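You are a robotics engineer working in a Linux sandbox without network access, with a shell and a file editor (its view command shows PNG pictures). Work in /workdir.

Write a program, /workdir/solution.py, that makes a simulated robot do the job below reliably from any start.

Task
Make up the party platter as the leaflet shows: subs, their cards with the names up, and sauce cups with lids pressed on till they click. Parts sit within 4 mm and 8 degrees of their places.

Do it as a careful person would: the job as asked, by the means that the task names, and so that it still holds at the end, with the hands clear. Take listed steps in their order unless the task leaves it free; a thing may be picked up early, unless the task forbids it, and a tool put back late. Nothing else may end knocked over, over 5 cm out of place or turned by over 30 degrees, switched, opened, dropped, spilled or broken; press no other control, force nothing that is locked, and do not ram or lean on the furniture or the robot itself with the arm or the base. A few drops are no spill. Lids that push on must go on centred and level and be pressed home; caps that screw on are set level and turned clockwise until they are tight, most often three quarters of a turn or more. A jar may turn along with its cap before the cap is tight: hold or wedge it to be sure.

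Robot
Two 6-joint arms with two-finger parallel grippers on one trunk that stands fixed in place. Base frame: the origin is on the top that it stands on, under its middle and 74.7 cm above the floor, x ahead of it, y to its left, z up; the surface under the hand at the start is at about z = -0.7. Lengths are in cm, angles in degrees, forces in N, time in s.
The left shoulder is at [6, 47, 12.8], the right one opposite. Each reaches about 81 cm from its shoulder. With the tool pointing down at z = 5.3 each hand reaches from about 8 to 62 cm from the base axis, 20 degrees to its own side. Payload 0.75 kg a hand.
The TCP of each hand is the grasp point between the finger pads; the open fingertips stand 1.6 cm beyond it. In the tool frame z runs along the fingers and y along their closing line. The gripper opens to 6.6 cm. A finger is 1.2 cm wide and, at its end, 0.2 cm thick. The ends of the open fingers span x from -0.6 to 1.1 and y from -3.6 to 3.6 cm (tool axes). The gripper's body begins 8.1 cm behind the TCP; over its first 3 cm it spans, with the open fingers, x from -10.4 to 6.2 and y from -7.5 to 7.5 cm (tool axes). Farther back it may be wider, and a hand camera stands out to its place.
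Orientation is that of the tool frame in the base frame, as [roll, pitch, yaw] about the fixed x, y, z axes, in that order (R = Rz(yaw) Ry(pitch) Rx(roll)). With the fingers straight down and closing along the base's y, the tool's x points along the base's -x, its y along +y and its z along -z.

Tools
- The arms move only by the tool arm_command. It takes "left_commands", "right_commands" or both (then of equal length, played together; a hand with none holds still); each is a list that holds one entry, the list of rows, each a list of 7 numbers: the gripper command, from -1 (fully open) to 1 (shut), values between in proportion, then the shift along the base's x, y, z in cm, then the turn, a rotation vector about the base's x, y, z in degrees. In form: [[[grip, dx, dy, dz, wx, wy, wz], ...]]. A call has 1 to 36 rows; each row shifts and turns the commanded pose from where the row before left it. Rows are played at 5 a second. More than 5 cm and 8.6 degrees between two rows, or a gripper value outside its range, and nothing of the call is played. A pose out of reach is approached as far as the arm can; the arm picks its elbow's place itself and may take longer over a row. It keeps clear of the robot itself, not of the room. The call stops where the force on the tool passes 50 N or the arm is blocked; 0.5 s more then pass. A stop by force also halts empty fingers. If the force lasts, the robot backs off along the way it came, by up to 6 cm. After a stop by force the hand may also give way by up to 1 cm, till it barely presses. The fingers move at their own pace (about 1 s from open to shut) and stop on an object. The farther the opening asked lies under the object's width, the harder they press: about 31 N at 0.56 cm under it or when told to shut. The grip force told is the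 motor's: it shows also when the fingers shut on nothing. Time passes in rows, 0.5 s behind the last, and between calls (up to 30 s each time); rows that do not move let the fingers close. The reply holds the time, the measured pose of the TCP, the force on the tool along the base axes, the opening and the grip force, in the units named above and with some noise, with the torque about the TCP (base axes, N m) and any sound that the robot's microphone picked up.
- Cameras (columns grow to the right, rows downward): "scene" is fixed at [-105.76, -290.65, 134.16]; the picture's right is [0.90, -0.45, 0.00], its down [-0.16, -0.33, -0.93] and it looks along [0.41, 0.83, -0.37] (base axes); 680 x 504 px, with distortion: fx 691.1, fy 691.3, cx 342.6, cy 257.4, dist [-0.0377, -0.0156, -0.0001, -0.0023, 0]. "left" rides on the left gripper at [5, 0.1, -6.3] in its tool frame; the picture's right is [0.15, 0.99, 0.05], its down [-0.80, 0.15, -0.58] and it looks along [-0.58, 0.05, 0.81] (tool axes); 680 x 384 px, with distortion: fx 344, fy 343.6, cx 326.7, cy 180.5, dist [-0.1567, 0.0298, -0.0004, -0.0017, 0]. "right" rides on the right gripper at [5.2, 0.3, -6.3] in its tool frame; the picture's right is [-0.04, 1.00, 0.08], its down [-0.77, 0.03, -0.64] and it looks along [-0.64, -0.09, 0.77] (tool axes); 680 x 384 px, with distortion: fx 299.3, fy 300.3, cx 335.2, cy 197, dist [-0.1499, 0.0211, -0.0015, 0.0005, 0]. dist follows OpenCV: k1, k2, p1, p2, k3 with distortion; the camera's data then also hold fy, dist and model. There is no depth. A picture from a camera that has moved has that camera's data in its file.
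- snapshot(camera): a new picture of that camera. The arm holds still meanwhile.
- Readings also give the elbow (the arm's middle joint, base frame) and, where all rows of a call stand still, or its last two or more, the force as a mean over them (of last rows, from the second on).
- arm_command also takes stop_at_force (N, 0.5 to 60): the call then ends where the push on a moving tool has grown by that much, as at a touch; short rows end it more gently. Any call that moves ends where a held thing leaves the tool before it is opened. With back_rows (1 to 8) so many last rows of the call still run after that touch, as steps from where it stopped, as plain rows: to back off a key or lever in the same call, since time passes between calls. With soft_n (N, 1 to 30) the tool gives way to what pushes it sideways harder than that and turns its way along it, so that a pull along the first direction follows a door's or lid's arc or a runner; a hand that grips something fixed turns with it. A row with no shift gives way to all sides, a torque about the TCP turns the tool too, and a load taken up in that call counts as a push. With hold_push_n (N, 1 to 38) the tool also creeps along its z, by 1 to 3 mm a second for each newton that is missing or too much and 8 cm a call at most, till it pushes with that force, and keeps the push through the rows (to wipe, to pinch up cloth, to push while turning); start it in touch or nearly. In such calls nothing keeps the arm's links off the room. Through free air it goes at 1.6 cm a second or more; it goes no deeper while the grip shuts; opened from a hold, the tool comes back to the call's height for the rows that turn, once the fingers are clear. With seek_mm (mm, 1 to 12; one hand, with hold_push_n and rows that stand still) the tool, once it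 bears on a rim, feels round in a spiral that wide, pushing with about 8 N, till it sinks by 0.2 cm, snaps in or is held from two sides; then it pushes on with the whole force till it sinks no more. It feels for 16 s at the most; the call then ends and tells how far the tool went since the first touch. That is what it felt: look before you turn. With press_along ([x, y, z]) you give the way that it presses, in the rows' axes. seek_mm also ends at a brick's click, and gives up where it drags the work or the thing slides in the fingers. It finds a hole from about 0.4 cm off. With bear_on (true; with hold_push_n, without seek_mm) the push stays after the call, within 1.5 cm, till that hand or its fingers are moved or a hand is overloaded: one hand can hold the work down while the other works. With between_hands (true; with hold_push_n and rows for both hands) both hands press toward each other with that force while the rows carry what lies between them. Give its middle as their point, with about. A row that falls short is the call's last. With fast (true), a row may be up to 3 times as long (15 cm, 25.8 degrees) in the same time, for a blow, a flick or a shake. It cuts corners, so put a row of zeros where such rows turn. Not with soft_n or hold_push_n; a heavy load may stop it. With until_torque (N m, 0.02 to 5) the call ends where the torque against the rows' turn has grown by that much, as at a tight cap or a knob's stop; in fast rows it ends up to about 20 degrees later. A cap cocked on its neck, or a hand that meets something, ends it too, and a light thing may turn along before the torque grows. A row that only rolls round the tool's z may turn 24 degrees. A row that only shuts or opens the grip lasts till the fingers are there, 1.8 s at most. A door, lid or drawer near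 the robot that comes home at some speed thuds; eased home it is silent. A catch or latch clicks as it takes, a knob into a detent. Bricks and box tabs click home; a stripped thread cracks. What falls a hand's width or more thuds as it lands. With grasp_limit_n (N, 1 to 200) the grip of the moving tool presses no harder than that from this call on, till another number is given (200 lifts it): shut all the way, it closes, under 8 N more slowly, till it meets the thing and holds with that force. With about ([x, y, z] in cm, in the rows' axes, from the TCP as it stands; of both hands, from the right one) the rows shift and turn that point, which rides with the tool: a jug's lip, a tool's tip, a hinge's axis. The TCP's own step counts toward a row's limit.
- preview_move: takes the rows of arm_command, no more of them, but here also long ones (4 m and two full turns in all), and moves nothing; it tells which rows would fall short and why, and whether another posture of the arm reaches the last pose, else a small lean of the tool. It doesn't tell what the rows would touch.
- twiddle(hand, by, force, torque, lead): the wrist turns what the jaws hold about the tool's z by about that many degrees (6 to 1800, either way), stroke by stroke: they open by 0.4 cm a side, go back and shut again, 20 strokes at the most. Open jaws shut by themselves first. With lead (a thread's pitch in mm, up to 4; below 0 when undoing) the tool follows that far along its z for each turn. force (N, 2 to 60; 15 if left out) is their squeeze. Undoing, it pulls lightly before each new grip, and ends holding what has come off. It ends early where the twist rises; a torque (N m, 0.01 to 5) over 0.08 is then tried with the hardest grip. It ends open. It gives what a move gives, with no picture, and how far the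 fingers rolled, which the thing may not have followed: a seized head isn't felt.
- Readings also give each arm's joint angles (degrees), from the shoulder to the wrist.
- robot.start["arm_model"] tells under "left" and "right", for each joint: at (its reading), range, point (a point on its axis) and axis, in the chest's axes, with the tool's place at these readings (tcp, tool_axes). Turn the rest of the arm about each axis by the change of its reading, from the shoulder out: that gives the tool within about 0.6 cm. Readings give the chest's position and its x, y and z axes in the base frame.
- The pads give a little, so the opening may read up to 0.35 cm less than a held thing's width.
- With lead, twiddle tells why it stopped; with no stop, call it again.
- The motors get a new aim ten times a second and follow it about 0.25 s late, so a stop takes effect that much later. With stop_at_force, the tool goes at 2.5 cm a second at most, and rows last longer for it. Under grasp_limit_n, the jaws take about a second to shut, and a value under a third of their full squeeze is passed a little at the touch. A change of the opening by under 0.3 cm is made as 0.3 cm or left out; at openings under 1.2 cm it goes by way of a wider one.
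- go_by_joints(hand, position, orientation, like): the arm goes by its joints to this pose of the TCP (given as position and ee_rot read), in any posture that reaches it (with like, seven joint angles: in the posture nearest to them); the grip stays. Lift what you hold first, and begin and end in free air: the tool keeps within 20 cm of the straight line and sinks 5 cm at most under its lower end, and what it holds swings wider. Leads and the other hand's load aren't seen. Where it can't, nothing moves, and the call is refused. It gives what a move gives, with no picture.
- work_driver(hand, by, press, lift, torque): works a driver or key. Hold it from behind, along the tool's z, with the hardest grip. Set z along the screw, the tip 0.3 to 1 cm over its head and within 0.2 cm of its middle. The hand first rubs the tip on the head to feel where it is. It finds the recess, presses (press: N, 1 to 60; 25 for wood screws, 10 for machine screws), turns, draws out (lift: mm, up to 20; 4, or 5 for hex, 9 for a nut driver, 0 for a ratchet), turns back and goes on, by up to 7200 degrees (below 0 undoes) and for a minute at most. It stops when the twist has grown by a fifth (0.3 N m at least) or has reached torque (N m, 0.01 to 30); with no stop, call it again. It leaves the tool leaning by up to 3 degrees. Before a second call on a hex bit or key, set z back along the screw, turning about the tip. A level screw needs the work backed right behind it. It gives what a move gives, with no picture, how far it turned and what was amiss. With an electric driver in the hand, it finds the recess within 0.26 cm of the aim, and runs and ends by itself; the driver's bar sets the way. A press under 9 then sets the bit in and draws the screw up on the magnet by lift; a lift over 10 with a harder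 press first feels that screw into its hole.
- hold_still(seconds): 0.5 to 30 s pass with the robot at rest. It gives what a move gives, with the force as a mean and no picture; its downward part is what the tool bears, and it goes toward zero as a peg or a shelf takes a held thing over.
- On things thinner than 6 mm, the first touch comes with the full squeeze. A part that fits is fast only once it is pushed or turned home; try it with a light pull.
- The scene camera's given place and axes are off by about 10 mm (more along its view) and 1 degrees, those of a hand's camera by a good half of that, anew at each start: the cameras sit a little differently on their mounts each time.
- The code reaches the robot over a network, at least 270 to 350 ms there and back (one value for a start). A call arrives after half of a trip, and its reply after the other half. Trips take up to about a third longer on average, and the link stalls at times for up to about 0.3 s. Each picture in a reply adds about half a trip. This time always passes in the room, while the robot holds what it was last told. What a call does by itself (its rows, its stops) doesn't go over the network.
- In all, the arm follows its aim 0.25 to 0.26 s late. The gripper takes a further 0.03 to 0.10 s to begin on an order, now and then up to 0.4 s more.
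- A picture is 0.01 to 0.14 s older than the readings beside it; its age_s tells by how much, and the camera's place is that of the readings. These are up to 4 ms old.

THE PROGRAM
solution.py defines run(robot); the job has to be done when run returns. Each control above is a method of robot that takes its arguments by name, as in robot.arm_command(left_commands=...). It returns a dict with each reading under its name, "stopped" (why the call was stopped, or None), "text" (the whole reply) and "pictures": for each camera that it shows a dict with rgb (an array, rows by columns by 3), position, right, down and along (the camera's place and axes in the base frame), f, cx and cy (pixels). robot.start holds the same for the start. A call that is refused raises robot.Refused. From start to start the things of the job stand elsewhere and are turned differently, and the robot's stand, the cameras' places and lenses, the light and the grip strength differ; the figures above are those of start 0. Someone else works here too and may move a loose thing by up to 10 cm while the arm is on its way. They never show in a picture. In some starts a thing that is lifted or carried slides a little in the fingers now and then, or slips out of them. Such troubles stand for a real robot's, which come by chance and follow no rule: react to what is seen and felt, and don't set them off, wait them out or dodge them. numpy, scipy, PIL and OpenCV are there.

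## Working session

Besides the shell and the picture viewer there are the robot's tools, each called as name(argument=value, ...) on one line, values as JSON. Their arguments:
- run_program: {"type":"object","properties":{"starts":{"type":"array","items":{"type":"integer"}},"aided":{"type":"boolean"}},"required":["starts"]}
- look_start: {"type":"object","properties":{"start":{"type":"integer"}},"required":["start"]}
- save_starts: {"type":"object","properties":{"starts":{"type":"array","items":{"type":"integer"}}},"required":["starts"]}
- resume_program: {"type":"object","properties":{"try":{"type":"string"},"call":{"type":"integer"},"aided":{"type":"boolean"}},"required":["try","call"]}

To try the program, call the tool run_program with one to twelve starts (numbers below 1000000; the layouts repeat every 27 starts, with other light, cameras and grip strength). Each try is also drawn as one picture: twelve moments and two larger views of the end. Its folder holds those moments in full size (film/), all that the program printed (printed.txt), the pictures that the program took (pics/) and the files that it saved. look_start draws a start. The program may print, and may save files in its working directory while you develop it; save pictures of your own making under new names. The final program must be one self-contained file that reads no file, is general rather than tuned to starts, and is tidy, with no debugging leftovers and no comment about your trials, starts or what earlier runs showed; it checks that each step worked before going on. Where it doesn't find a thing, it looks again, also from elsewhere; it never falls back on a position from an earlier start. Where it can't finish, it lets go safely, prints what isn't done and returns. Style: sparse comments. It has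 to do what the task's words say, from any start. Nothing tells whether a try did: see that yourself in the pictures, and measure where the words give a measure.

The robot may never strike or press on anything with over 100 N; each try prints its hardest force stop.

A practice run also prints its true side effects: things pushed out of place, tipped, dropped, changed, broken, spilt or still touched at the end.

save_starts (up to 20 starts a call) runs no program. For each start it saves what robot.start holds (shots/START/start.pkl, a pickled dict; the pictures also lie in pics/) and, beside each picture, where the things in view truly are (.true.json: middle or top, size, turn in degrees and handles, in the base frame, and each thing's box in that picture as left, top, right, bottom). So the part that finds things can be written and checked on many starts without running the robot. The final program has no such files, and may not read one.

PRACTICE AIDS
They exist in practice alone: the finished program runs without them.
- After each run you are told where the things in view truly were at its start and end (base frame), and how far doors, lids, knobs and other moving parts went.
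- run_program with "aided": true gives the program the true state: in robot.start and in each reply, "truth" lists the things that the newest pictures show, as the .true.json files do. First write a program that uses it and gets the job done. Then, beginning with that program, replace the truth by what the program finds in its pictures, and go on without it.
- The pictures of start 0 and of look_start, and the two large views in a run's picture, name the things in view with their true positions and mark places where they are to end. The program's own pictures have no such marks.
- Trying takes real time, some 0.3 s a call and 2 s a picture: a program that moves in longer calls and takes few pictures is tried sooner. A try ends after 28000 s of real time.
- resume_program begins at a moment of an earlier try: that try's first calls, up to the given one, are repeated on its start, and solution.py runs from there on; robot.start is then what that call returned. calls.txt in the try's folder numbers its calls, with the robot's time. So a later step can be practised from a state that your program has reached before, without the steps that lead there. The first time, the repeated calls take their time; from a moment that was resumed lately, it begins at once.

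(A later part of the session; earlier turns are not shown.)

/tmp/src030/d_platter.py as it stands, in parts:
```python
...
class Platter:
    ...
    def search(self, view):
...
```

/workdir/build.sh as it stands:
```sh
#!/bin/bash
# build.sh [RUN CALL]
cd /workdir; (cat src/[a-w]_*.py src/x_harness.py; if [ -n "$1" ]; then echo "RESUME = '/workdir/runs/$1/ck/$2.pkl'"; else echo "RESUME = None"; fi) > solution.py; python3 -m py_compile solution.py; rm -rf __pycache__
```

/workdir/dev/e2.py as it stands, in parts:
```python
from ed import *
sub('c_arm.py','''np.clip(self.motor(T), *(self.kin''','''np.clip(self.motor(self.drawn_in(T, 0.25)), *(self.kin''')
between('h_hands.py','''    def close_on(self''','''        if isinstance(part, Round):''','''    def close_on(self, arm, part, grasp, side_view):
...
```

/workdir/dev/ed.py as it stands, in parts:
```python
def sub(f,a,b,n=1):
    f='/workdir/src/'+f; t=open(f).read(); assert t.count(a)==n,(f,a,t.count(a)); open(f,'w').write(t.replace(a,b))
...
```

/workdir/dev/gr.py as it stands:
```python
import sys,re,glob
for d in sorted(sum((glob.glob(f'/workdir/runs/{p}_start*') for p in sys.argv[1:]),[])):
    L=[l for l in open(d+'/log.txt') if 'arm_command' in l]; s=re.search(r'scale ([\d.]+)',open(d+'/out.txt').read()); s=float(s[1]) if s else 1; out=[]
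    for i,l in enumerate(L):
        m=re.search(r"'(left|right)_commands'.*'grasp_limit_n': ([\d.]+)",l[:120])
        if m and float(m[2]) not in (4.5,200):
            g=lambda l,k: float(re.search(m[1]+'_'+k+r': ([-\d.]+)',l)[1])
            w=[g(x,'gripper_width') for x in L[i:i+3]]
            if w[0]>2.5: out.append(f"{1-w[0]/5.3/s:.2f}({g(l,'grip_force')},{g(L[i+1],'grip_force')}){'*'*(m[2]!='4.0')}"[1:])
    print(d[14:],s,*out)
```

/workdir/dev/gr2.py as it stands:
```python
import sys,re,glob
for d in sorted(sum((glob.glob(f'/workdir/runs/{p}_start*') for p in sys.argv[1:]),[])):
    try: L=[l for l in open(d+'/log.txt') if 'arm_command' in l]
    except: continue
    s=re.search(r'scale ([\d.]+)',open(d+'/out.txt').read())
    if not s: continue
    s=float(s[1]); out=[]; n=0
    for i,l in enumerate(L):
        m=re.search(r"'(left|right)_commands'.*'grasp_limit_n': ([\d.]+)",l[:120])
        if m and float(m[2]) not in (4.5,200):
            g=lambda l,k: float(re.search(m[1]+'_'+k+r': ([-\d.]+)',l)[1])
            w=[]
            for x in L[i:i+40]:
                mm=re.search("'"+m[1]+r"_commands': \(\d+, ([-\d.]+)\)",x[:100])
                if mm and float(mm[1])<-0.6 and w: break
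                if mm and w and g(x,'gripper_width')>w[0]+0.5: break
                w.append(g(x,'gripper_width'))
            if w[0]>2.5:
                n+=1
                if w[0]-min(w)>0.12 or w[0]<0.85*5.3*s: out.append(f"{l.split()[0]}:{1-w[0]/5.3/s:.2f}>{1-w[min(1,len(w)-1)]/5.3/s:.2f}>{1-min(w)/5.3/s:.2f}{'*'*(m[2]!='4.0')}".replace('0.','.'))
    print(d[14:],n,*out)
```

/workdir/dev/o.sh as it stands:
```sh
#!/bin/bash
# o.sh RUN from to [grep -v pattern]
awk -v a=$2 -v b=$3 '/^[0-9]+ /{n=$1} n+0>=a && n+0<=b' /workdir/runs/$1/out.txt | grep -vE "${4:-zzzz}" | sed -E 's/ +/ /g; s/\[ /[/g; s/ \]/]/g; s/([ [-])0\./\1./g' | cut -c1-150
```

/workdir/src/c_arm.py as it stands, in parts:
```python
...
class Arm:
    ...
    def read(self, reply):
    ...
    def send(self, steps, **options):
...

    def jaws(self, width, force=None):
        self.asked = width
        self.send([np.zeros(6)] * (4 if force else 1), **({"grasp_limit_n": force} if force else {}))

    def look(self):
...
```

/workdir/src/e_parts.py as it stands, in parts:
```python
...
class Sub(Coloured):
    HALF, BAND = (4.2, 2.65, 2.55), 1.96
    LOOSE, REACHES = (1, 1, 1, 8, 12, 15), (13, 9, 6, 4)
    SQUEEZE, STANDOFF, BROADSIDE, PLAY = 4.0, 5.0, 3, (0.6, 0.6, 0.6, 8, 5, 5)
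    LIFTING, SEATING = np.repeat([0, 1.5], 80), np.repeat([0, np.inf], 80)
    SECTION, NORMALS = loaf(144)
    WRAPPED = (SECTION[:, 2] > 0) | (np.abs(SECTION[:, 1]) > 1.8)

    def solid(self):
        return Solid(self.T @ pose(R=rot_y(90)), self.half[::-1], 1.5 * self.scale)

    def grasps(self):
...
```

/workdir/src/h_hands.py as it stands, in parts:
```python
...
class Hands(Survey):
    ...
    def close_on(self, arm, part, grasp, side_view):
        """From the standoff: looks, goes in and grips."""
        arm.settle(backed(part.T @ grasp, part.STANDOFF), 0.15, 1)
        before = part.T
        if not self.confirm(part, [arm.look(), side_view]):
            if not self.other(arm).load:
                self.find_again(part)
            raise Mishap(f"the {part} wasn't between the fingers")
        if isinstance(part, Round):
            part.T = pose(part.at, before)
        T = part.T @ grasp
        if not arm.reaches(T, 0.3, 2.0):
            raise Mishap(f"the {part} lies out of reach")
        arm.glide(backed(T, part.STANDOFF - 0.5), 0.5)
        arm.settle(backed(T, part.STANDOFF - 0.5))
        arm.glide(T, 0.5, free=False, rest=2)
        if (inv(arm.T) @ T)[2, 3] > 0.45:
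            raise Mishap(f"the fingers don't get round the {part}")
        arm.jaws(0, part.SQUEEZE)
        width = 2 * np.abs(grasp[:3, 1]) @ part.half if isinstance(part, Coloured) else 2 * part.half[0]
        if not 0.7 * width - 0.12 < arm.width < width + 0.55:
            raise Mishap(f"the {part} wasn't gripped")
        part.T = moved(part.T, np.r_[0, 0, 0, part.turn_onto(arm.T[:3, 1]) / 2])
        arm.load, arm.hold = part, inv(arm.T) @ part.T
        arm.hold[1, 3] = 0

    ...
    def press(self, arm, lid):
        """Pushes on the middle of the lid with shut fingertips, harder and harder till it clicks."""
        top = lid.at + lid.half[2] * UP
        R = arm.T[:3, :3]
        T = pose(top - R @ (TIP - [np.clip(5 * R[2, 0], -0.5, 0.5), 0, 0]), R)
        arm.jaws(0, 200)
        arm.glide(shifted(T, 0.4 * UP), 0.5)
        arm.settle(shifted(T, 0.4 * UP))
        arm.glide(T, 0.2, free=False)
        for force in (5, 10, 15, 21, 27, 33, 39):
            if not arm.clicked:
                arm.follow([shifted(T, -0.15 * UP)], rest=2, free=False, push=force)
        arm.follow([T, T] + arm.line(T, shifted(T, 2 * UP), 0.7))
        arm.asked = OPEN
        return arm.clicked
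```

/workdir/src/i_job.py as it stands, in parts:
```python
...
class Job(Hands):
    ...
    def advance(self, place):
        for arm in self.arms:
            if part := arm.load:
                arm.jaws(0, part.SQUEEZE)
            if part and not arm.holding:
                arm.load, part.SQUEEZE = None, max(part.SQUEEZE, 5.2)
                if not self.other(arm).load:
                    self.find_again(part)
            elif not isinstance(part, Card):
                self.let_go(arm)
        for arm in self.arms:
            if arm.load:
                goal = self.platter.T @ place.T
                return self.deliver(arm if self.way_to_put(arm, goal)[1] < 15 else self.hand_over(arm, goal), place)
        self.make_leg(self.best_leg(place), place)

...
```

```bash
cd /workdir/dev && python3 - <<'E'
from ed import *
sub('c_arm','''    def jaws(self, width, force=None):
        self.asked = width
        self.send([np.zeros(6)] * (4 if force else 1), **({"grasp_limit_n": force} if force else {}))
''','''    def jaws(self, width):
        self.asked = width
        self.send([np.zeros(6)])

    def squeeze(self, force):
        """Shuts the jaws with that force and waits till they stand."""
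        self.asked = 0
        self.send([np.zeros(6)] * 4, grasp_limit_n=force)
        for _ in range(4):
            before = self.width
            self.send([np.zeros(6)] * 2)
            if before - self.width < 0.04:
                break
''')
sub('h_hands','arm.jaws(0, part.SQUEEZE)','arm.squeeze(part.SQUEEZE)')
sub('h_hands','arm.jaws(0, 200)','arm.squeeze(200)')
sub('i_job','arm.jaws(0, part.SQUEEZE)','arm.squeeze(part.SQUEEZE)')
sub('i_job','max(part.SQUEEZE, 5.2)','min(part.SQUEEZE + 0.3, type(part).SQUEEZE + 0.9)')
sub('e_parts','SQUEEZE, STANDOFF, BROADSIDE, PLAY = 4.0, 5.0','SQUEEZE, STANDOFF, BROADSIDE, PLAY = 3.6, 5.0')
E
cd ..; grep -n "SQUEEZE" src/*; cat dev/ed.py; dev/o.sh 031_start6 380 520 | cut -c1-170 | head -70
```

```text
src/e_parts.py:225:    SQUEEZE, STANDOFF, BROADSIDE, PLAY = 4.0, 5.0, 3, (0.6, 0.6, 0.6, 8, 5, 5)
src/e_parts.py:293:    SQUEEZE, STANDOFF, BROADSIDE, PLAY = 200, 3.4, 6, (0.5, 0.5, 0.3, 2, 2, 5)
src/e_parts.py:349:    ALIKE, SQUEEZE, BROADSIDE, PLAY = 15, 4.5, 0, (0.6, 0.6, 0.2, 0.5, 0.5, 0.01)
src/h_hands.py:26:        arm.jaws(0, part.SQUEEZE)
src/i_job.py:122:                arm.jaws(0, part.SQUEEZE)
src/i_job.py:124:                arm.load, part.SQUEEZE = None, max(part.SQUEEZE, 5.2)
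def sub(f,a,b,n=1):
    f='/workdir/src/'+f; t=open(f).read(); assert t.count(a)==n,(f,a,t.count(a)); open(f,'w').write(t.replace(a,b))
def between(f,a,b,new):
    f='/workdir/src/'+f; t=open(f).read(); assert t.count(a)==1,(f,a,t.count(a)); i=t.index(a); j=t.index(b,i+1) if b else len(t); open(f,'w').write(t[:i]+new+t[j:])
384 check_hold turkey card l 1 104 .85 [-.05 .08 .04 1.13 .34 -.51] | err [-.06 .13 .05] yaw 0 tilt 2/1
384 platter_in l 7 74 .78 [.01 -.03 .08 .17 .28 -.27] | err [-.02 -.09 .08] yaw 1 tilt 0/0
384 platter_in r 7 10 1.0 [-.01 . .05 .13 .24 -.16] | err [-.03 -.06 .05] yaw 1 tilt 0/0
388 move 6 [.02 -.06 .29 -.03 .01 .01] F [. -1. 3.] 
392 move 6 [-.01 .01 .28 .07 -.15 -.08] F [1. -1. 2.] 
393 move 13 [.01 .09 -.06 .09 . .09] F [-6. 6. -.] 
394 move 4 [.07 .17 -.03 .23 .1 .12] F [-7. 8. 1.] 
396 platter_in l 7 50 .72 [.28 .31 -.03 .06 .16 -.33] | err [.35 .04 -.03] yaw 0 tilt 0/0
396 platter_in r 7 12 1.0 [.18 .28 -.05 .04 .24 -.32] | err [.25 .02 -.05] yaw 0 tilt 0/0
396 check_hold turkey card l 1 95 .97 [-.03 -.01 .02 -.64 .37 .1] | err [-.05 .03 .07] yaw 1 tilt 1/0
396 release w .11
401 platter_in l 7 106 .83 [-.05 .17 .07 .12 .22 .29] | err [.02 -.09 .07] yaw 1 tilt 0/0
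401 platter_in r 7 10 1.0 [-.07 .16 .05 .11 .24 .27] | err [.01 -.1 .05] yaw 1 tilt 0/0
401 confirm turkey card l 1 175 .98 [.04 .08 -.03 -.32 .88 .15] | err [-.05 .01 .03] yaw 1 tilt 1/0
401 make_leg == veggie card right cost 14.4 last True at [46.9 -34.73 3.44] lean 36 t 855.0
404 confirm veggie card r 1 76 .99 [-.05 .02 .09 .63 -1.35 .49] | err [.64 .07 .07] yaw 1 tilt 2/0
407 confirm veggie card r 1 121 .96 [.06 . -.01 . -.63 .45] | err [.69 .07 .06] yaw 2 tilt 2/0
409 move 6 [. .06 -.09 -.05 -.11 -.01] F [1. 1. 2.] 
416 check_hold veggie card r 1 108 .86 [.06 .12 .04 2.26 -1.35 -.13] | err [-.02 .06 .1] yaw 1 tilt 3/0
416 platter_in r 7 108 .96 [-.18 -.15 .22 .12 -.1 -.31] | err [-.15 -.24 .22] yaw 1 tilt 0/0
416 platter_in l 7 90 .99 [.05 .02 .06 .16 -.15 -.33] | err [.08 -.07 .06] yaw 1 tilt 0/0
420 move 6 [.04 .03 .41 .94 .24 -.42] F [8. 3. 10.] 
424 move 6 [.02 -.01 .38 .89 .41 -.01] F [5. 1. 8.] 
428 move 6 [. -.02 .4 .5 .09 -.06] F [8. 2. 6.] 
432 move 6 [.05 -.01 .41 .79 .07 -.14] F [4. 1. 7.] 
436 move 6 [-.05 . .39 .44 .21 .05] F [. . 5.] 
440 move 6 [.01 .01 .4 .33 -.13 .04] F [5. . 7.] 
444 move 6 [-. .01 .39 .24 .17 .04] F [4. . 6.] 
445 move OFF 4 [.08 -.08 .75 .2 -.31 .18] F [-6. -2. -3.] 
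Trying again: the veggie card can't be put down as it is held
446 hand_over 
447 move OFF 14 [1.29 -.95 -.7 -.78 -.25 -2.05] F [11. 5. -1.] 
450 check_hold veggie card r 1 127 .91 [.1 -.13 .05 -2.4 -1.83 -.49] | err [.04 -.27 .04] yaw 1 tilt 3/3
453 confirm veggie card l 1 153 .96 [.01 -.09 -.03 -.01 .73 .] | err [.04 -.36 .02] yaw 1 tilt 3/3
456 move 6 [.08 .06 .04 .09 .02 -.05] F [-1. 6. -1.] 
457 release w .11
459 move OFF 5 [-.91 .33 -.14 .06 .36 1.62] F [-6. -5. -3.] 
461 move OFF 4 [.01 1.39 .08 2.69 -1.21 -1.18] F [-6. -5. -3.] 
Trying again: the veggie card can't be put down as it is held
463 hand_over 
468 check_hold veggie card l 1 126 .98 [.12 .1 .06 .52 -.32 -.14] | err [-.21 -.29 .17] yaw 1 tilt 1/1
472 confirm veggie card r 1 89 .96 [.02 . -.08 .28 .33 .23] | err [-.19 -.29 -.01] yaw 1 tilt 2/1
477 move 6 [-.01 .1 .04 -.03 .11 -.16] F [-. . 2.] 
478 release w .11
489 check_hold veggie card r 1 100 .97 [-.11 .1 -.14 1.1 1.63 .1] | err [-.28 .07 -.02] yaw 1 tilt 2/1
489 platter_in r 7 100 .93 [-.15 -.14 .15 -. .27 -.35] | err [-.13 -.23 .15] yaw 1 tilt 0/0
489 platter_in l 7 69 .76 [-.07 .01 .05 .1 .16 -.23] | err [-.05 -.08 .05] yaw 1 tilt 0/0
493 move 6 [-.04 -.06 .4 .46 -. .13] F [. . 5.] 
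497 move 6 [.04 -.09 .39 .02 .05 -.16] F [2. -. 5.] 
501 move 6 [.13 -.04 .39 .55 .02 -.22] F [3. . 7.] 
505 move 6 [.03 .01 .39 .26 -.02 -.12] F [-1. -. 4.] 
509 move 6 [-.04 .05 .38 -.01 .09 .08] F [-3. -1. 3.] 
513 move 6 [.06 -.04 .22 -.01 -.39 .01] F [2. . 2.] 
514 move 13 [-.12 .27 .43 .09 -.19 .43] F [. -. .] 
519 check_hold veggie card r 1 125 .93 [.26 -.05 .11 -.98 -4.56 -.21] | err [.1 .16 -.01] yaw 1 tilt 4/2
519 platter_in r 7 112 .99 [.03 -.25 .14 .13 .13 -.46] | err [-.15 -.14 .14] yaw 0 tilt 0/0
519 platter_in l 7 41 1.0 [.14 -.21 .07 .27 .14 -.14] | err [-.04 -.1 .07] yaw 1 tilt 0/0Traceback (most recent call last):
  File "<stdin>", line 2, in <module>
  File "/workdir/dev/ed.py", line 2, in sub
    f='/workdir/src/'+f; t=open(f).read(); assert t.count(a)==n,(f,a,t.count(a)); open(f,'w').write(t.replace(a,b))
                           ~~~~^^^
FileNotFoundError: [Errno 2] No such file or directory: '/workdir/src/c_arm'
```

```bash
cd /workdir && sed -n 250,524p src/e_parts.py
```

```text
        return (np.tile(self.SECTION[::12], (7, 1)) + along[:, None] * [1, 0, 0], np.tile(self.NORMALS[::12], (7, 1)),
                (np.abs(along) < self.BAND) & np.tile(self.WRAPPED[::12], 7))

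    def model(self, view, eye):
        eye, x = eye / self.scale, np.array([self.BAND, 0, 0])
        facing = np.sum(unit(eye - self.SECTION) * self.NORMALS, 1)
        every = 4 if eye @ eye > 150 else 2
        seen = np.flatnonzero((facing * self.WRAPPED)[::every] > 0.2) * every
        band = [Edges(self.SECTION[seen] + s * x, np.cross(x, self.NORMALS[seen]), -s * x) for s in (1, -1)]
        for k in np.flatnonzero((facing * np.roll(facing, 1) < 0) & self.WRAPPED):
            band.append(Edges.line(self.SECTION[k] - x, self.SECTION[k] + x, -self.NORMALS[k], 8, 0.1))
        for k in np.flatnonzero((self.WRAPPED != np.roll(self.WRAPPED, 1)) & (facing > 0.3)):
            band.append(Edges.line(self.SECTION[k] - x, self.SECTION[k] + x, self.SECTION[k] * [0, 1, 0], 8, 0.1))
        return [(Edges.join(band).scaled(self.scale), view.layer(tinted, self.flavour), 35, "tint"),
                (self.filling(eye), view.layer(leafy), 12, "step")]

    def filling(self, eye):
        """The line on which lettuce lies on tomato, as far as it faces the eye."""
        line = Edges.rectangle((0, 0, 0.12), self.HALF[:2], 3.0)
        line = line[(line.facing(eye) > 0.3) & (np.abs(line.points[:, 0]) > self.BAND + 0.3)]
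        return Edges(line.points * self.scale, line.along, UP)

    def flipped(self, views, T):
        votes = []
        for view in views:
            line = self.filling(apply(inv(T), view.T[:3, 3]) / self.scale).points
            if len(line):
                green, seen = view.probe(view.layer(lettuce), apply(T, line[:, None] + np.outer((0.2, -0.62), UP)))
                votes += list(np.tanh((green[:, 1] - green[:, 0]) / 50)[seen.all(1)])
        return np.sum(votes) / (len(votes) + 1)

    def model_in_grip(self, axis, width):
        squash = pose(R=np.eye(3) - (1 - width / (2 * self.half[1])) * np.outer(axis, axis))
        return lambda view, eye: [(edges.placed(squash), *rest) for edges, *rest in self.model(view, eye)]


def upright_frame(half_width, low, high, y, density=4):
    return Edges.rectangle((0, (low + high) / 2, -y), (half_width, (high - low) / 2), density).placed(pose(R=rot_x(90)))


class Card(Coloured):
    HALF, LABEL, LEEWAY, TILT = (3.13, 0.125, 3.95), (2.79, 1.06, 3.6), 0.7, 9
    LOOSE, REACHES = (1, 1, 0.5, 3, 3, 15), (8, 6, 4)
    SQUEEZE, STANDOFF, BROADSIDE, PLAY = 200, 3.4, 6, (0.5, 0.5, 0.3, 2, 2, 5)
    # Two hands fit on a card only where they lean well apart.
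    LEANS = np.arange(-45, 46, 9)
    GIVING, TAKING = np.where(abs(LEANS) > 40, 0, np.inf), np.where(abs(LEANS) > 30, 0, np.inf)

    def grasps(self):
        return np.array([pinch((-lean / 27 * self.scale, 0, self.half[2] - 1.3), downward(0, lean), 0.8)
                         for lean in self.LEANS])

    def rests(self):
        return [[(self.half[2] + 0.45, rot_z(yaw)) for yaw in range(first, first + 60, 12)] for first in (0, 60, 120)] \
            + [[(self.half[1], rot_z(yaw) @ rot_x(90)) for yaw in range(0, 360, 24)]]

    def faces(self):
        return [self.T, self.T @ pose(R=rot_y(180))]

    def sways(self):
        return [backed(backed(self.T, self.half[2]) @ pose(R=rot_x(lean)), -self.half[2]) for lean in (0, 4, -4)]

    def leading_in(self, Ts, grasps):
        corners = [pose(self.half * (side, 0, -1)) for side in (-1, 1)]
        tips = np.array([at @ pose(R=rot_y(side * self.TILT)) @ inv(at) for side, at in zip((-1, 1), corners)])
        return [Ts, Ts @ np.linalg.inv(grasps) @ tips[(grasps[..., 0, 3] > 0) * 1] @ grasps]

    def share_of_rack(self):
        return Solid(self.T @ pose((0.4 - self.half[2]) * UP), np.array([4.3, 2.2, 0.85]) * self.scale)

    def patches(self):
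        points = np.array(list(itertools.product((-4, -2.2, 0, 2.2, 4), (-0.125, 0.125), (-0.6, 0.5, 1.7, 3.0, 3.8))))
        coloured = (np.abs(points[:, 0]) < 3) & ((points[:, 2] < self.LABEL[1]) | (points[:, 2] > self.LABEL[2]))
        return points, np.sign(points) * [0, 1, 0], coloured

    def model_in_grip(self, axis, width):
        return lambda view, eye: self.model(view, eye, -4)

    def model(self, view, eye, lowest=-2.7):
        eye = eye / self.scale
        front, density = np.sign(eye[1]) * self.HALF[1], 4 if eye @ eye > 250 else 10
        rim = upright_frame(self.HALF[0], -self.HALF[2], self.HALF[2], 0, density)
        rim, label = rim[rim.points[:, 2] > lowest], upright_frame(*self.LABEL, front, density)
        near = rim.facing(eye) > 0
        rim = Edges(rim.points + np.where(near, -front, front)[:, None] * [0, 1, 0], rim.along, -rim.bright)
        if abs(unit(eye)[1]) < 0.15:
            # Seen edge on: both sides of the near edges, and the far end of the top.
            label, end = label[label.facing(eye) > 0], -np.sign(eye[0])
            label.points[:, 1] *= 1.1
            parts = [Edges(rim.points, rim.along, (0, front, 0))[near], Edges(label.points, label.along, (0, -front, 0)),
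                     Edges([(end * self.HALF[0], 0, self.HALF[2])] * 4, (0, 1, 0), (-end, 0, 0))]
        else:
            parts = [rim, label]
        return [(Edges.join(parts).scaled(self.scale), view.layer(tinted, self.flavour), 25, "tint")]


class Round(Part):
    """A part that is found by its white rim, given by radius, height and width."""

    ALIKE, SQUEEZE, BROADSIDE, PLAY = 15, 4.5, 0, (0.6, 0.6, 0.2, 0.5, 0.5, 0.01)

    def solid(self):
        return Solid(self.T, self.half, self.half[0])

    @property
    def mark(self):
        return apply(self.T, self.RIM[1] * self.scale * UP)

    def white_inside(self):
        return False

    def model(self, view, eye):
        radius, height, width = np.array(self.RIM) * self.scale
        outer, middle, inner = (Edges.circle((0, 0, height), radius + k * width / 2, 48, -1 if k > 0 else 1) for k in (1, 0, -1))
        apart = middle.facing(eye) < (-0.25 if self.white_inside() else 1)
        if width * view.f[0] * eye[2] / (eye @ eye) > 5.5:
            return [(Edges.join([outer, inner[apart]]), view.layer(pale), 5 + view.grain, "step")]
        return [(middle[apart], view.layer(pale), 3 + view.grain, "line"), (outer[~apart], view.layer(pale), 8, "step")]

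    @classmethod
    def search(cls, views, scale, table, within, flavour, fallen):
        pitch, level = 0.2, table + (cls.HALF[2] + cls.RIM[1]) * scale
        around = level_grid((-3.6, 3.7), (-3.6, 3.7), 0, pitch)
        off = (np.linalg.norm(around, axis=2) - cls.RIM[0] * scale) / 0.22
        ring, disc = -off * np.exp(-off ** 2 / 2), -np.exp(-(off - 0.5) ** 2 / 2)
        kernels = [unit(around) * (profile / np.abs(profile).sum())[..., None] for profile in (ring, disc)[:1 + (cls is Cup)]]
        seeds = []
        for view in views:
            x, y, _ = view.T[:3, 3] + 15 * view.T[:3, 2]
            grid = level_grid((x - 30, x + 30), (y - 30, y + 30), level, pitch)
            tone = cv2.GaussianBlur(sample(view.layer(pale), view.project(grid)), (0, 0), 0.7)
            slope = np.array(np.gradient(tone)) * view.sees(grid)
            slope /= np.hypot(*slope) + 2.5
            score = np.max([sum(cv2.filter2D(slope[k], -1, kernel[..., k]) for k in (0, 1)) for kernel in kernels], 0)
            peaks = (score > 0.15) & (score == cv2.dilate(score, np.ones((15, 15))))
            seeds += [seed for seed in zip(score[peaks], grid[peaks]) if within(seed[1])]
        tried, found = [], []
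        for _, point in sorted(seeds, key=lambda seed: -seed[0]):
            claimed = any(np.linalg.norm(point - part.at) < 5 for part in found if part.fit.share > 0.9)
            if len(tried) < (30 if fallen else 100) and not claimed and all(np.linalg.norm(point - p) > 0.6 for p in tried):
                tried.append(point)
                part = cls(pose(point - cls.RIM[1] * scale * UP), scale, flavour)
                if part.home_in(best_views(views, point, 5), fallen) > 0.55 and abs(part.at[2] - table - part.half[2]) < 1.2:
                    found.append(part)
        return found

    def home_in(self, views, fallen):
        self.colour = self.inside(views)
        if fallen:
            Ts = [self.T @ nudge((0, 0, 0, *lean)) for lean in [(0, 0, 0)] + [25 * heading(a) for a in range(0, 360, 72)]]
            self.fit = max((fit_edges(views, self.model, T, (1, 1, 1, 12, 12, 0.01), (12, 8, 5, 4)) for T in Ts),
                           key=lambda fit: fit.merit)
        else:
            self.fit = fit_edges(views, self.model, self.T, (0.6, 0.6, 0.04, 0.6, 0.6, 0.01), (6, 4, 4))
        self.T = self.fit.T
        if self.fit.hits <= (66 if fallen else 30):
            return 0
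        self.colour = self.inside(views)
        return self.fit.share - 0.15 * fallen

    def inside(self, views):
        points = apply(self.T, Edges.circle((0, 0, self.half[2] - 0.6), 1.3 * self.scale, 16).points)
        return np.median(np.vstack([chroma(sample(v.rgb, v.project(points)))[v.sees(points)] for v in views]), 0)


class Cup(Round):
    HALF, RIM = (2.68, 2.68, 1.8), (2.61, 1.8, 0.22)
    STANDOFF = 3.0

    def grasps(self):
        return np.array([pinch((0, 0, self.half[2] - 0.15), downward(0, pitch), 0) for pitch in range(-45, 46, 9)])

    def white_inside(self):
        return np.linalg.norm(self.colour - SAUCES["garlic"]) < 0.2


class Lid(Round):
    HALF, RIM = (3.0, 3.0, 0.5), (2.825, 0.28, 0.33)
    STANDOFF = 2.0

    def grasps(self):
        return np.array([pinch((0, 0, 0.22 - self.half[2] + abs(pitch) / 130), downward(0, pitch), TIP[2])
                         for pitch in range(-36, 37, 9)])

    def model(self, view, eye):
        if eye @ eye > 130:
            return super().model(view, eye)
        hole = Edges.circle((0, 0, self.RIM[1]), 2.73, 40)
        hole.points[hole.facing(eye / self.scale) < 0, 2] = -self.HALF[2]
        edges = Edges.join([hole, Edges.circle((0, 0, self.RIM[1]), self.HALF[0], 64, -1)])
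        return [(edges.scaled(self.scale), view.layer(pale), 3 + view.grain, "step")]


def distinct(parts):
    """Of finds that claim the same place, keeps the best."""
    kept = []
    for part in sorted(parts, key=lambda p: -p.fit.share * min(p.fit.hits, 90) ** 0.3):
        if all(other.solid().distance(part.at) > 1.2 and part.solid().distance(other.at) > 1.2 for other in kept):
            kept.append(part)
    return kept


class Leaflet:
    """Its frame lies in the middle of its lower edge, with y up the sheet."""

    WIDTH, HEIGHT = 42.0, 29.7

    def __init__(self, views, platter):
        self.scale, self.T = 0.97, None
        (_, y, _), foot = platter.T[:3, 3], platter.table + 0.8
        Ts = np.array([pose((x, y + dy, foot), rot_z(yaw - 90) @ rot_x(59))
                       for x in np.arange(44, 68, 1.2) for dy in range(-20, 21, 2) for yaw in range(-16, 17, 4)])
        views = [v for dy in (12, -12) for v in best_views(views, np.array([58, y + dy, foot + 6]), 3)]
        rough, options = Ts[self.contrast(views, self.outline()[::3], Ts, 1.0, 2.0).argmax()], []
        for self.scale in np.arange(0.88, 1.12, 0.025):
            fit = fit_edges(views, self.model, rough, (2, 1, 1.5, 3, 3, 2), (24, 16, 10, 6))
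            options.append((fit.merit * self.margin_share(views, fit.T) ** 4, self.scale, fit.T))
        _, self.scale, self.T = max(options, key=lambda option: option[0])

    @staticmethod
    def contrast(views, edges, Ts, white, dark):
        """For each pose, how much whiter it is on the edges' bright side than on their dark side."""
        pairs, score = [placed(Ts, edges.points + d * edges.bright) for d in (white, -dark)], 0
        for view in views:
            (bright, a), (other, b) = (view.probe(view.layer(whitest), P) for P in pairs)
            score = score + np.sum((bright - other) * a * b, 1)
        return score

    def margin_share(self, views, T):
        """How much of the sheet's margin is no darker than what lies beyond it."""
        edges, tests = self.outline().placed(T), []
        for view in views:
            (inner, a), (outer, b) = (view.probe(view.layer(pale), edges.points + d * edges.bright) for d in (0.25, -0.5))
            tests += list((inner > outer)[a & b])
        return np.sum(tests) / (len(tests) + 1)

    def outline(self):
        edges = Edges.rectangle((0, self.HEIGHT / 2, 0), (self.WIDTH / 2, self.HEIGHT / 2), 2).scaled(self.scale)
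        return Edges(edges.points, edges.along, -edges.bright)

    def model(self, view, eye):
        return [(self.outline(), view.layer(pale), 8, "step")]

    def solid(self):
        half = np.array([self.WIDTH + 2, self.HEIGHT + 2, 8]) * self.scale / 2
        return Solid(self.T @ pose((0, half[1] - 1, -half[2])), half)

    def hides(self, points):
        local = apply(inv(self.T), points)
        return (np.abs(local[..., 0]) < self.WIDTH * self.scale / 2) & (local[..., 2] < 1)

    def plan_at(self):
        return self.T @ pose(np.array([13.4, 4.4, 0]) * self.scale)

    def read_plan(self, views):
        """The flavours of the columns and the sauces of the wells, from the picture from above."""
        size = 0.272 * self.scale
        frame = Platter.RIM[::12].scaled(size)
        Ts = self.plan_at() @ np.array([pose(p) for p in level_grid((-5, 5.1), (-2.5, 2.6), 0, 0.5).reshape(-1, 3)])
        for view in best_views(views, self.plan_at()[:3, 3], 4):
            T = Ts[self.contrast([view], frame, Ts, 0.5, 0.5).argmax()]
            fit = fit_edges([view], lambda v, eye: [(frame, v.grey, 25, "step")], T, (1, 1, 1, 2, 2, 2), (10, 6, 4))
            if fit.hits > 0.8 * len(frame):
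                spots = np.array(sum(Platter.POCKETS, []) + Platter.WELLS)[:, None] + Edges.circle((0, 0, 0), 1, 8).points
                colours = np.median(chroma(sample(view.rgb, view.project(apply(fit.T, spots * size)))), 1)
                return name_by_colour(colours[:6].reshape(3, 2, 2).mean(1), FLAVOURS), name_by_colour(colours[6:], SAUCES)


def find_board(views, platter, leaflet):
    """The white cutting board beside the platter, with a margin."""
    grid = level_grid((5, 65), (-65, 65), platter.table + 1.2, 0.6)
    tones, seen = map(np.array, zip(*(view.probe(view.layer(whitest), grid) for view in views)))
    white = np.sum(seen * np.clip((tones - 170) / 60, -1, 1), 0) / np.maximum(seen.sum(0), 1)
    beside = np.linalg.norm(grid - platter.T[:3, 3], axis=2) < 52
    return Solid(find_oblong(grid, np.where(beside & ~leaflet.hides(grid), white, -1), (11.7, 13.2)), (13.5, 15, 3))
```

```bash
cd /workdir/dev && python3 - <<'E'
from ed import *
sub('c_arm.py','''    def jaws(self, width, force=None):
        self.asked = width
        self.send([np.zeros(6)] * (4 if force else 1), **({"grasp_limit_n": force} if force else {}))
''','''    def jaws(self, width):
        self.asked = width
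        self.send([np.zeros(6)])

    def squeeze(self, force):
        """Shuts the jaws with that force and waits till they stand."""
        self.asked = 0
        self.send([np.zeros(6)] * 4, grasp_limit_n=force)
        for _ in range(4):
            before = self.width
            self.send([np.zeros(6)] * 2)
            if before - self.width < 0.04:
                break
''')
sub('h_hands.py','arm.jaws(0, part.SQUEEZE)','arm.squeeze(part.SQUEEZE)')
sub('h_hands.py','arm.jaws(0, 200)','arm.squeeze(200)')
sub('i_job.py','arm.jaws(0, part.SQUEEZE)','arm.squeeze(part.SQUEEZE)')
sub('i_job.py','arm.load, part.SQUEEZE = None, max(part.SQUEEZE, 5.2)','arm.load, part.SQUEEZE = None, min(type(part).SQUEEZE + 0.6, 200)')
sub('e_parts.py','SQUEEZE, STANDOFF, BROADSIDE, PLAY = 4.0, 5.0','SQUEEZE, STANDOFF, BROADSIDE, PLAY = 3.6, 5.0')
E
cd ..; dev/o.sh 031_start11 665 760 platter_in | cut -c1-150 | head -50; echo; dev/o.sh 031_start22 505 535 | cut -c1-150; echo; dev/o.sh 031_start2 165 190 | cut -c1-150
```

```text
665 confirm sauce lid r 1 47 .98 [-.1 .02 .16 .01 .05 -.] | err [-.14 .01 .23] yaw -0 tilt 0/0
667 confirm sauce lid r 2 126 .83 [.06 -.03 -.17 -.23 -.34 .] | err [-.08 -.02 .06] yaw -0 tilt 0/0
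672 move 4 [.11 -.02 -.02 -.26 -.21 .18] F [1. 1. 2.] 
678 check_hold sauce lid r 1 86 .75 [.02 .02 .15 .23 -.69 -.] | err [-.03 . .23] yaw -0 tilt 1/0
685 move 2 [-.11 .02 .05 .08 .1 -.1] F [. 1. 2.] 
686 move 2 [-.04 -.01 .02 .15 .03 -.01] F [. 1. 2.] 
686 release w 5.3
693 move 2 [-.02 .05 .03 .23 .12 -.18] F [1. 1. 2.] 
694 move 1 [-.07 -.01 -.07 .18 .15 -.19] F [1. . 7.] 5
695 move 1 [-.05 . -.08 .23 .11 -.19] F [-3. -3. 9.] 10
696 move 1 [-.02 .03 -.1 .18 .16 -.09] F [-2. -2. 14.] 15
697 move 1 [-.02 .03 -.09 .17 .16 -.1] F [. . 12.] 21
698 move 1 [-.02 -.03 -.09 -.02 .12 -.17] F [. 1. 13.] 27
699 move 1 [-.06 -.07 -.11 -.16 .25 .03] F [. 1. 18.] 33
700 move 1 [-.05 -.06 -.12 -.17 .16 .11] F [1. 2. 22.] 39
Trying again: the lid of the honey mustard cup didn't click
701 make_leg == lid of the honey mustard cup right cost 1.0 last True at [30.65 -19.78 3.74] lean 0 t 1434.1
704 confirm sauce lid r 1 48 1.0 [.01 -.09 -.14 .01 .01 -.] | err [-.04 -.05 .18] yaw -0 tilt 0/0
707 confirm sauce lid r 1 123 .81 [.02 .01 -.13 -.06 -.26 .] | err [-.02 -.04 .05] yaw -0 tilt 0/0
710 move 3 [-.01 .02 .03 -.12 .12 -.02] F [. 1. 1.] 
717 check_hold sauce lid r 36 75 .6 [.01 .01 .1 .16 -.11 -.] | err [-.03 .02 .22] yaw -0 tilt 0/0
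720 move 2 [.01 .01 .08 .11 -.1 -.04] F [1. 1. 2.] 
721 move 2 [-. -.02 .05 .09 -.09 -.05] F [1. 1. 2.] 
721 release w 5.27
730 move 2 [-.01 .07 .06 -.1 .19 -.08] F [. 1. 2.] 
731 move 1 [-.01 .04 .06 .03 .06 -.1] F [2. 2. 7.] 5
732 move 1 [-.01 .04 .05 .19 -.08 -.1] F [2. 2. 9.] 10
733 move 1 [.04 .03 .01 -.01 -.12 -.07] F [-3. -3. 15.] 15
734 move 1 [.05 .04 .01 -.02 -.12 -.08] F [1. 1. 19.] 21
735 move 1 [.02 . .01 .03 -.16 -.08] F [2. 4. 20.] 27
736 None snap 
736 move 1 [.01 .01 -.13 -.05 -.08 -.06] F [-1. . 26.] 33
737 review
743 confirm ham sub l 1 37 .84 [-.13 .01 .02 -.15 2.92 -.74] | err [.04 -.06 .1] yaw -1 tilt 2/0
743 confirm ham sub l 1 34 .85 [-.07 .47 .18 .79 -.32 -.27] | err [.02 .17 .3] yaw -0 tilt 1/0
743 confirm turkey sub r 1 43 .98 [-.08 .27 .24 .13 1.67 .13] | err [-.12 -.12 .31] yaw 0 tilt 2/0
743 confirm turkey sub r 1 40 1.0 [-.33 -.1 .27 -.03 3.91 -.89] | err [-.15 -.06 .37] yaw 1 tilt 4/0
743 confirm veggie sub r 1 41 .93 [-.03 .02 .12 .47 2.15 .4] | err [-.06 . .21] yaw -0 tilt 3/0
743 confirm veggie sub l 2 29 .83 [.02 .1 -.04 .05 2.25 .03] | err [-.02 .09 .06] yaw 0 tilt 1/0
743 confirm ham card l 1 71 .95 [.71 .23 .06 -1.02 6.23 -.81] | err [.2 -.17 -.05] yaw -1 tilt 2/5
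743 confirm turkey card r 1 44 .98 [.5 .21 .43 1.8 4.41 1.37] | err [-.02 -.18 .42] yaw 1 tilt 2/5
743 confirm veggie card r 1 49 1.0 [.19 -.09 -.09 -.67 -2.3 -.94] | err [.02 -.06 -.05] yaw -1 tilt 1/0
743 confirm sauce lid l 1 32 1.0 [.04 -.05 -.14 .09 -.06 .] 
743 confirm sauce lid r 1 47 .98 [-.11 .24 -.13 -.21 -.22 .] | err [-. .01 .05] yaw 0 tilt 0/0
743 confirm sauce lid r 1 26 1.0 [.11 -.21 .04 . .02 .] 
743 confirm sauce lid l 1 25 1.0 [-.08 .27 -.13 .25 -.04 -.] | err [-.08 .32 .05] yaw -0 tilt 0/0
745 confirm sauce lid r 1 46 .96 [-.04 -.11 -.08 . .04 -.] | err [-.04 -.06 .1] yaw -0 tilt 0/0
The platter is made up.
DONE 746 1528.2 1412 64
FINAL su1.1 su0.9 su1.6 su1.1 su1.0 su1.8 ca3.1/t5 ca3.3/t5 ca2.2 cu2.5 cu1.5 cu1.9 cu1.1 li70.9 li1.5 li68.2 li1.1

506 move 6 [-. .03 -.04 -.19 -.14 -.05] F [-. -. 2.] 
513 check_hold marinara cup l 36 48 .76 [-.03 .03 .03 .61 .58 -.] | err [.08 .07 .09] yaw -0 tilt 1/0
513 platter_in l 7 121 1.0 [.06 . .03 .06 .29 -.06] | err [-. -. .03] yaw -0 tilt 0/0
513 platter_in r 7 90 1.0 [.02 -.04 .01 -.02 .13 -.07] | err [-.04 -.05 .01] yaw -0 tilt 0/0
517 move 4 [.05 -.06 .09 .23 -.08 -.2] F [. -1. 2.] 
518 move 2 [.02 -.01 .08 .23 -.09 -.19] F [. -1. 2.] 
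518 release w 4.39
523 platter_in l 7 116 1.0 [.06 .02 .02 .06 .27 -.07] | err [-. .01 .02] yaw -0 tilt 0/0
523 platter_in r 7 85 1.0 [.02 -.04 .01 -.04 .14 -.04] | err [-.04 -.04 .01] yaw -0 tilt 0/0
523 confirm marinara cup l 2 73 .76 [.16 . -.03 .01 .2 .] | err [.09 .15 .13] yaw -0 tilt 0/0
Trying again: the marinara cup doesn't sit right
523 make_leg == marinara cup left cost 1.7 last True at [35.06 22.01 1.18] lean 0 t 1048.8
526 confirm marinara cup l 1 48 1.0 [.18 -. -.02 -.04 .01 .] | err [.12 .14 .14] yaw -0 tilt 0/0
526 platter_in l 6 180 .99 [.03 -.1 -.06 -.34 -.1 -.03] | err [-.02 -.12 -.06] yaw -0 tilt 0/0
526 confirm marinara cup l 1 48 1.0 [. -. -. -.03 .01 .] | err [.12 .14 .13] yaw -0 tilt 0/0
526 make_leg == garlic cup right cost 4.0 last True at [35.45 -18.9 .78] lean 36 t 1059.1
529 confirm garlic cup r 1 48 1.0 [.03 -.03 -.08 -.02 .01 .] | err [-.04 .01 -.01] yaw -0 tilt 0/0
531 confirm garlic cup r 1 96 1.0 [-.03 .03 .04 .24 .15 -.] | err [-.07 .04 .03] yaw -0 tilt 1/0

165 check_hold ham sub l 1 82 .94 [.01 .09 -.05 .4 -1.89 -.19] | err [.01 .01 -.01] yaw -0 tilt 2/3
165 platter_in l 7 159 .95 [-.02 -.01 .06 .04 .04 -.09] | err [.01 .02 .06] yaw -1 tilt 0/0
165 platter_in r 7 238 .92 [.05 -.06 .02 .06 .3 -.33] | err [.07 -.02 .02] yaw -1 tilt 0/0
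172 move 5 [.19 -.1 .22 -.32 -.08 .23] F [1. -1. 2.] 
173 move 1 [.18 -.09 .14 -.27 -.16 .09] F [4. -7. -1.] 
174 move 1 [.18 -.09 .14 -.27 -.16 .09] F [4. -6. -1.] 
175 move 3 [.19 -.12 .14 -.17 .01 .14] F [1. -1. 1.] 
175 release w 4.9
180 platter_in l 7 258 .99 [-.01 -.02 .05 .03 -.01 -.06] | err [.01 .01 .05] yaw -0 tilt 0/0
180 platter_in r 7 236 .94 [.06 -.06 .01 .04 .31 -.35] | err [.08 -.03 .01] yaw -1 tilt 0/0
180 confirm ham sub l 2 69 .88 [.23 -.03 .07 .02 -3.05 .15] | err [.03 .04 .12] yaw -0 tilt 3/0
Trying again: the ham sub doesn't sit right
180 make_leg == ham sub right cost 2.0 last True at [34.12 -.83 2.32] lean 3 t 343.2
183 confirm ham sub r 2 28 .82 [-.15 -.02 .03 .04 3.2 -.32] | err [-.11 .02 .15] yaw -1 tilt 0/0
183 platter_in r 6 135 1.0 [-.05 -.01 .02 .02 .12 -.11] | err [-.03 .02 .02] yaw -1 tilt 0/0
183 confirm ham sub r 2 36 .86 [-.01 -. -. -.01 1.54 -.04] | err [-.12 .02 .15] yaw -1 tilt 2/0
183 make_leg == turkey sub left cost 1.7 last True at [18.29 27.64 2.56] lean 9 t 353.4
186 confirm turkey sub l 1 40 1.0 [.01 .12 .2 1.11 .23 .] | err [.21 .14 .25] yaw 0 tilt 10/10
188 confirm turkey sub l 1 79 .99 [-.07 -.04 -.14 2.49 .95 .12] | err [.14 .1 .11] yaw -0 tilt 8/10
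```

```bash
cd /workdir; for d in runs/03[01]_start*; do echo -n "${d:5} "; grep -A1 "None snap" $d/out.txt | grep move | sed -E 's/.*F \[[^]]* +(-?[0-9]+)\.\] *([0-9]*).*/\2(\1)/' | tr '\n' ' '; grep FINAL $d/out.txt | grep -oE "cu[0-9.]+" | tr '\n' ' '; echo; done; n=$(grep -n "garlic cup" runs/031_start2/out.txt | grep make_leg | tail -1 | cut -d: -f2 | cut -d' ' -f1); dev/o.sh 031_start2 $n $((n+25)) | cut -c1-150; grep -n "WELL" src/d_platter.py
```

```text
030_start1 cu408.6 cu490.0 cu425.7 cu186.9 
030_start11 cu460.3 cu518.0 cu147.3 cu127.8 
030_start16 cu1.2 cu2.0 cu2.1 cu2.6 
030_start18 cu1.1 cu2.4 cu1.2 cu2.2 
030_start19 cu2.1 cu1.9 cu1.9 cu1.2 
030_start2 cu3.8 cu1.6 cu1.0 cu0.8 
030_start22 cu248.2 cu340.1 cu363.8 cu335.8 
030_start3 cu2.0 cu0.6 cu1.9 cu1.7 
030_start4 cu1.3 cu1.5 cu1.8 cu2.2 
030_start6 cu250.0 cu296.3 cu462.4 cu225.9 
030_start8 cu2.3 cu1.1 cu1.9 cu2.6 
030_start91 cu550.7 cu133.1 cu484.1 cu187.0 
031_start1 cu0.5 cu2.0 cu2.0 cu0.9 
031_start11 cu2.5 cu1.5 cu1.9 cu1.1 
031_start2 cu2.6 cu3.5 cu1.8 cu1.4 
031_start22 cu2.2 cu1.7 cu2.0 cu1.6 
031_start27 cu1.6 cu0.7 cu2.0 cu0.9 
031_start3 cu2.9 cu1.2 cu2.2 cu1.1 
031_start6 cu1.8 cu2.0 cu2.8 cu0.9 
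031_start91 cu1.0 cu1.2 cu1.6 cu1.1 
611 make_leg == lid of the garlic cup right cost .7 last True at [27.11 -33.69 -.3] lean 0 t 1274.5
614 confirm sauce lid r 1 43 .9 [-. .13 .11 -.14 .01 -.] | err [-.08 .11 .1] yaw -0 tilt 0/0
616 confirm sauce lid r 2 121 .8 [-. -.09 -.19 -.43 .62 .] | err [-.09 .02 -.09] yaw -0 tilt 1/0
618 move 4 [.03 .01 -. -.01 .03 .23] F [-. 1. 3.] 
625 check_hold sauce lid r 36 97 .78 [.07 .12 -.22 .34 -.59 .] | err [-. .09 .19] yaw -0 tilt 1/0
625 platter_in r 7 49 1.0 [-.05 -.09 .06 .01 -.05 -.09] | err [-.11 -.02 .06] yaw 0 tilt 0/0
625 platter_in l 7 56 1.0 [.02 -.17 .08 .03 -.08 .19] | err [-.05 -.1 .08] yaw 0 tilt 0/0
628 move 3 [. -. .02 -.13 .09 -.03] F [. . 2.] 
629 move 1 [.01 .03 .07 -.03 .05 -.02] F [. 1. 2.] 
629 release w 5.89
636 move 3 [.07 .04 .04 .15 -.18 .03] F [. 1. 2.] 
11:    WELLS = [(7.79 * k, -8.948, 0) for k in (-1.5, -0.5, 0.5, 1.5)]
15:                         + [Edges.circle(c, 2.577, 96) for c in WELLS])
```

```bash
cd /workdir; python3 - <<'E'
import glob,re
for d in sorted(glob.glob('runs/03[01]_start*')):
    L=open(d+'/out.txt').read().split('\n'); o=[]
    for a,b in zip(L,L[1:]):
        if 'snap' in a:
            m=re.search(r'F \[(.*)\] *(\d*)',b)
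            o.append(f"{m[2]}({m[1].split()[-1]})" if m else '?')
    if o: print(d[5:],*o)
E
n=$(grep "== garlic cup" runs/031_start2/out.txt | tail -1 | cut -d' ' -f1); dev/o.sh 031_start2 $n $((n+25)) | cut -c1-150; dev/o.sh 031_start2 636 646 | cut -c1-150;  n=$(grep "== marinara cup" runs/030_start2/out.txt | tail -1 | cut -d' ' -f1); dev/o.sh 030_start2 $n $((n+25)) | cut -c1-150; sed -n 1,40p src/d_platter.py
```

```text
030_start16 15(9.) 27(15.) 15(10.) 10(10.)
030_start18 21(18.) 21(19.) 21(14.) 27(23.)
030_start19 15(16.) 27(18.) 27(22.) 15(14.)
030_start2 (21.) 10(9.) 15(13.)
030_start3 ? 33(19.) ? 39(23.)
030_start4 10(10.) (6.) 10(7.) 10(9.)
030_start8 39(29.) 39(25.) 33(25.) 33(29.)
031_start1 ? 39(30.) 33(26.) 33(28.)
031_start11 21(24.) 33(27.) 39(22.) 33(26.)
031_start2 15(11.) 5(7.) 5(8.) 21(20.)
031_start22 21(11.) 10(12.) 15(15.) 15(15.)
031_start27 33(26.) 21(22.) 10(12.) 39(29.)
031_start3 33(19.) 39(28.) 33(32.) 21(19.)
031_start6 21(20.) 15(9.) 15(12.) 21(7.)
031_start91 15(15.) 21(17.) 21(14.) 27(18.)
482 platter_in r 7 92 1.0 [-.01 -.04 . .34 .07 -.11] | err [-.07 -.01 .] yaw 0 tilt 0/0
482 platter_in l 7 84 1.0 [-.02 -.15 -.03 .38 .13 -.23] | err [-.09 -.12 -.03] yaw 0 tilt 0/0
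482 confirm marinara cup r 2 79 .93 [-.1 -.18 .04 .12 -.26 -.] | err [-.05 -.01 .14] yaw 0 tilt 0/0
482 make_leg == garlic cup right cost .5 last True at [25.91 -43.71 .98] lean 0 t 992.9
485 confirm garlic cup r 1 48 1.0 [-.01 . -.01 -.08 .03 .] | err [-.19 .07 -.03] yaw -0 tilt 0/0
487 confirm garlic cup r 1 96 1.0 [.01 .01 .04 .06 .16 .] | err [-.18 .08 .01] yaw -0 tilt 0/0
491 move 6 [.05 -.04 .12 -.07 .06 -.06] F [. -. 2.] 
497 check_hold garlic cup r 36 62 .75 [.06 .03 -.05 1.36 -1.46 .01] | err [.07 .09 -.09] yaw -0 tilt 2/1
497 platter_in r 7 87 .98 [.08 -.06 -.05 .57 .27 -.15] | err [. -.07 -.05] yaw 0 tilt 1/0
497 platter_in l 7 71 1.0 [.07 -.09 -.03 .45 .36 -.14] | err [-.01 -.1 -.03] yaw 0 tilt 1/0
504 move 4 [-.12 -.13 -.01 -.24 .2 .01] F [-. . 2.] 
505 move 1 [-.03 -.04 -.02 .03 .04 -.03] F [-2. -3. .] 
506 move 3 [-.07 -.12 .02 -.14 .07 .] F [. . 2.] 
506 release w 4.92
636 move 3 [.07 .04 .04 .15 -.18 .03] F [. 1. 2.] 
637 None snap 
637 move 1 [.02 -.08 -.07 .04 -.13 .03] F [-. -. 7.] 5
638 make_leg == lid of the pesto cup right cost .8 last True at [24.27 -61.95 -.32] lean 1 t 1339.2
641 confirm sauce lid r 1 94 .98 [-.01 -.05 .04 -. .06 .] | err [-.24 -.02 .01] yaw -0 tilt 1/0
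644 confirm sauce lid r 2 171 .85 [.01 .01 -.07 .11 .36 .] | err [-.23 -.02 -.05] yaw -0 tilt 1/0
646 move 4 [.01 -.01 -.03 -.12 -.23 -.29] F [. -1. 2.] 
429 platter_in r 7 122 1.0 [.02 .03 -.01 -.02 -.01 .06] | err [-.03 -.06 -.01] yaw -1 tilt 0/0
429 platter_in l 7 14 1.0 [.03 -.02 .02 -.08 -.09 .04] | err [-.03 -.11 .02] yaw -1 tilt 0/0
429 confirm veggie card r 1 168 .94 [.04 .21 -.12 .68 -.65 -.05] | err [-.04 .03 -.09] yaw 0 tilt 1/1
429 make_leg == marinara cup right cost .5 last True at [11.62 -27.47 1.08] lean 0 t 870.8
432 confirm marinara cup r 1 48 1.0 [-.04 .06 .05 .04 . .] | err [-.13 .15 .13] yaw 0 tilt 0/0
434 confirm marinara cup r 1 96 1.0 [.02 -.02 -.03 -.47 .11 -.] | err [-.1 .13 .11] yaw 0 tilt 0/0
438 move 6 [-. -.04 -.05 -.2 -.17 .26] F [-. -. 2.] 
445 check_hold marinara cup r 12 39 .37 [.49 .2 .57 7.66 -13.84 -1.57] | err [.92 .52 .83] yaw -0 tilt 52/0
445 platter_in r 7 63 .95 [-.17 -.11 .03 .42 .42 -1.02] | err [-.21 -.16 .03] yaw -2 tilt 1/0
445 platter_in l 7 56 1.0 [-.08 -.17 .01 .41 .54 -.87] | err [-.12 -.22 .01] yaw -1 tilt 1/0
452 move 4 [.11 .02 .05 .2 -.26 -.04] F [. 1. 2.] 
453 move 3 [.12 .14 .56 .56 -.22 -.14] F [-1. -1. 5.] 


# ---------------------------------------------------------------- platter and calibration

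class Platter:
    """Its frame lies in the middle of its top, with y towards the card slots. Sizes are for scale 1."""

    HALF, HEIGHT, DEPTH = (16.0, 12.63), 1.78, 1.265
    POCKETS = [[(x, y, 0) for y in (6.093, -1.265)] for x in (-10.32, 0, 10.32)]
    SLOTS = [(x, 11.167, 0) for x in (-10.32, 0, 10.32)]
    WELLS = [(7.79 * k, -8.948, 0) for k in (-1.5, -0.5, 0.5, 1.5)]
    RIM = Edges.rectangle((0, 0, 0), HALF, 10)
    FOOT = Edges.rectangle((0, 0, -HEIGHT), HALF, 10)
    HOLLOWS = Edges.join([Edges.rectangle(c, (4.584, 3.005), 10) for c in sum(POCKETS, [])]
                         + [Edges.circle(c, 2.577, 96) for c in WELLS])
    SLITS = Edges.join([Edges.rectangle(c, (3.25, 0.172), 7) for c in SLOTS])

    def __init__(self, T, scale):
        self.T, self.scale, self.loads = T, scale, []

    @property
    def table(self):
        return self.T[2, 3] - self.HEIGHT * self.scale

    def solid(self):
        half = np.array([*self.HALF, self.HEIGHT / 2]) * self.scale
        return Solid(self.T @ pose(-half[2] * UP), half)

    def thinned(self, edges, eye):
        """The edges at this scale, with fewer points the farther they are and none behind what it bears."""
        edges = edges.scaled(self.scale)
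        every = np.clip(np.linalg.norm(edges.points - eye, axis=1) // 7, 1, 4)
        edges = edges[np.arange(len(edges)) % every == 0]
        rays = edges.points + (eye - edges.points) * np.array([0.1, 1.2, 2.4, 3.4, 5, 6.4])[:, None, None] / max(eye[2], 7)
        return edges[np.all([load.distance(rays).min(0) > 0.2 for load in self.loads], 0)] if self.loads else edges

    def outline(self, view, eye):
        rim, foot = self.thinned(self.RIM, eye), self.thinned(self.FOOT, eye)
        return [(Edges.join([rim[rim.facing(eye) < 0], foot[foot.facing(eye) > 0]]), view.layer(not_black), 12, "step")]
```

```bash
cd /workdir/dev && python3 - <<'E'
from ed import *
sub('h_hands.py','''        for force in (5, 10, 15, 21, 27, 33, 39):
            if not arm.clicked:
''','''        for force in range(5, 60, 6):
            if not arm.clicked and arm.force[2] < 35:
''')
E
cd ..; sed -i "s/not in (4.5,200)/not in (4.5,5.1,200)/; s/'4.0'/'3.6'/" dev/gr.py dev/gr2.py; ./build.sh; df -h /workdir | tail -1; du -sh runs
```

```text
/dev/vda        252G  8.2G   73G  11% /
6.2G	runs
```

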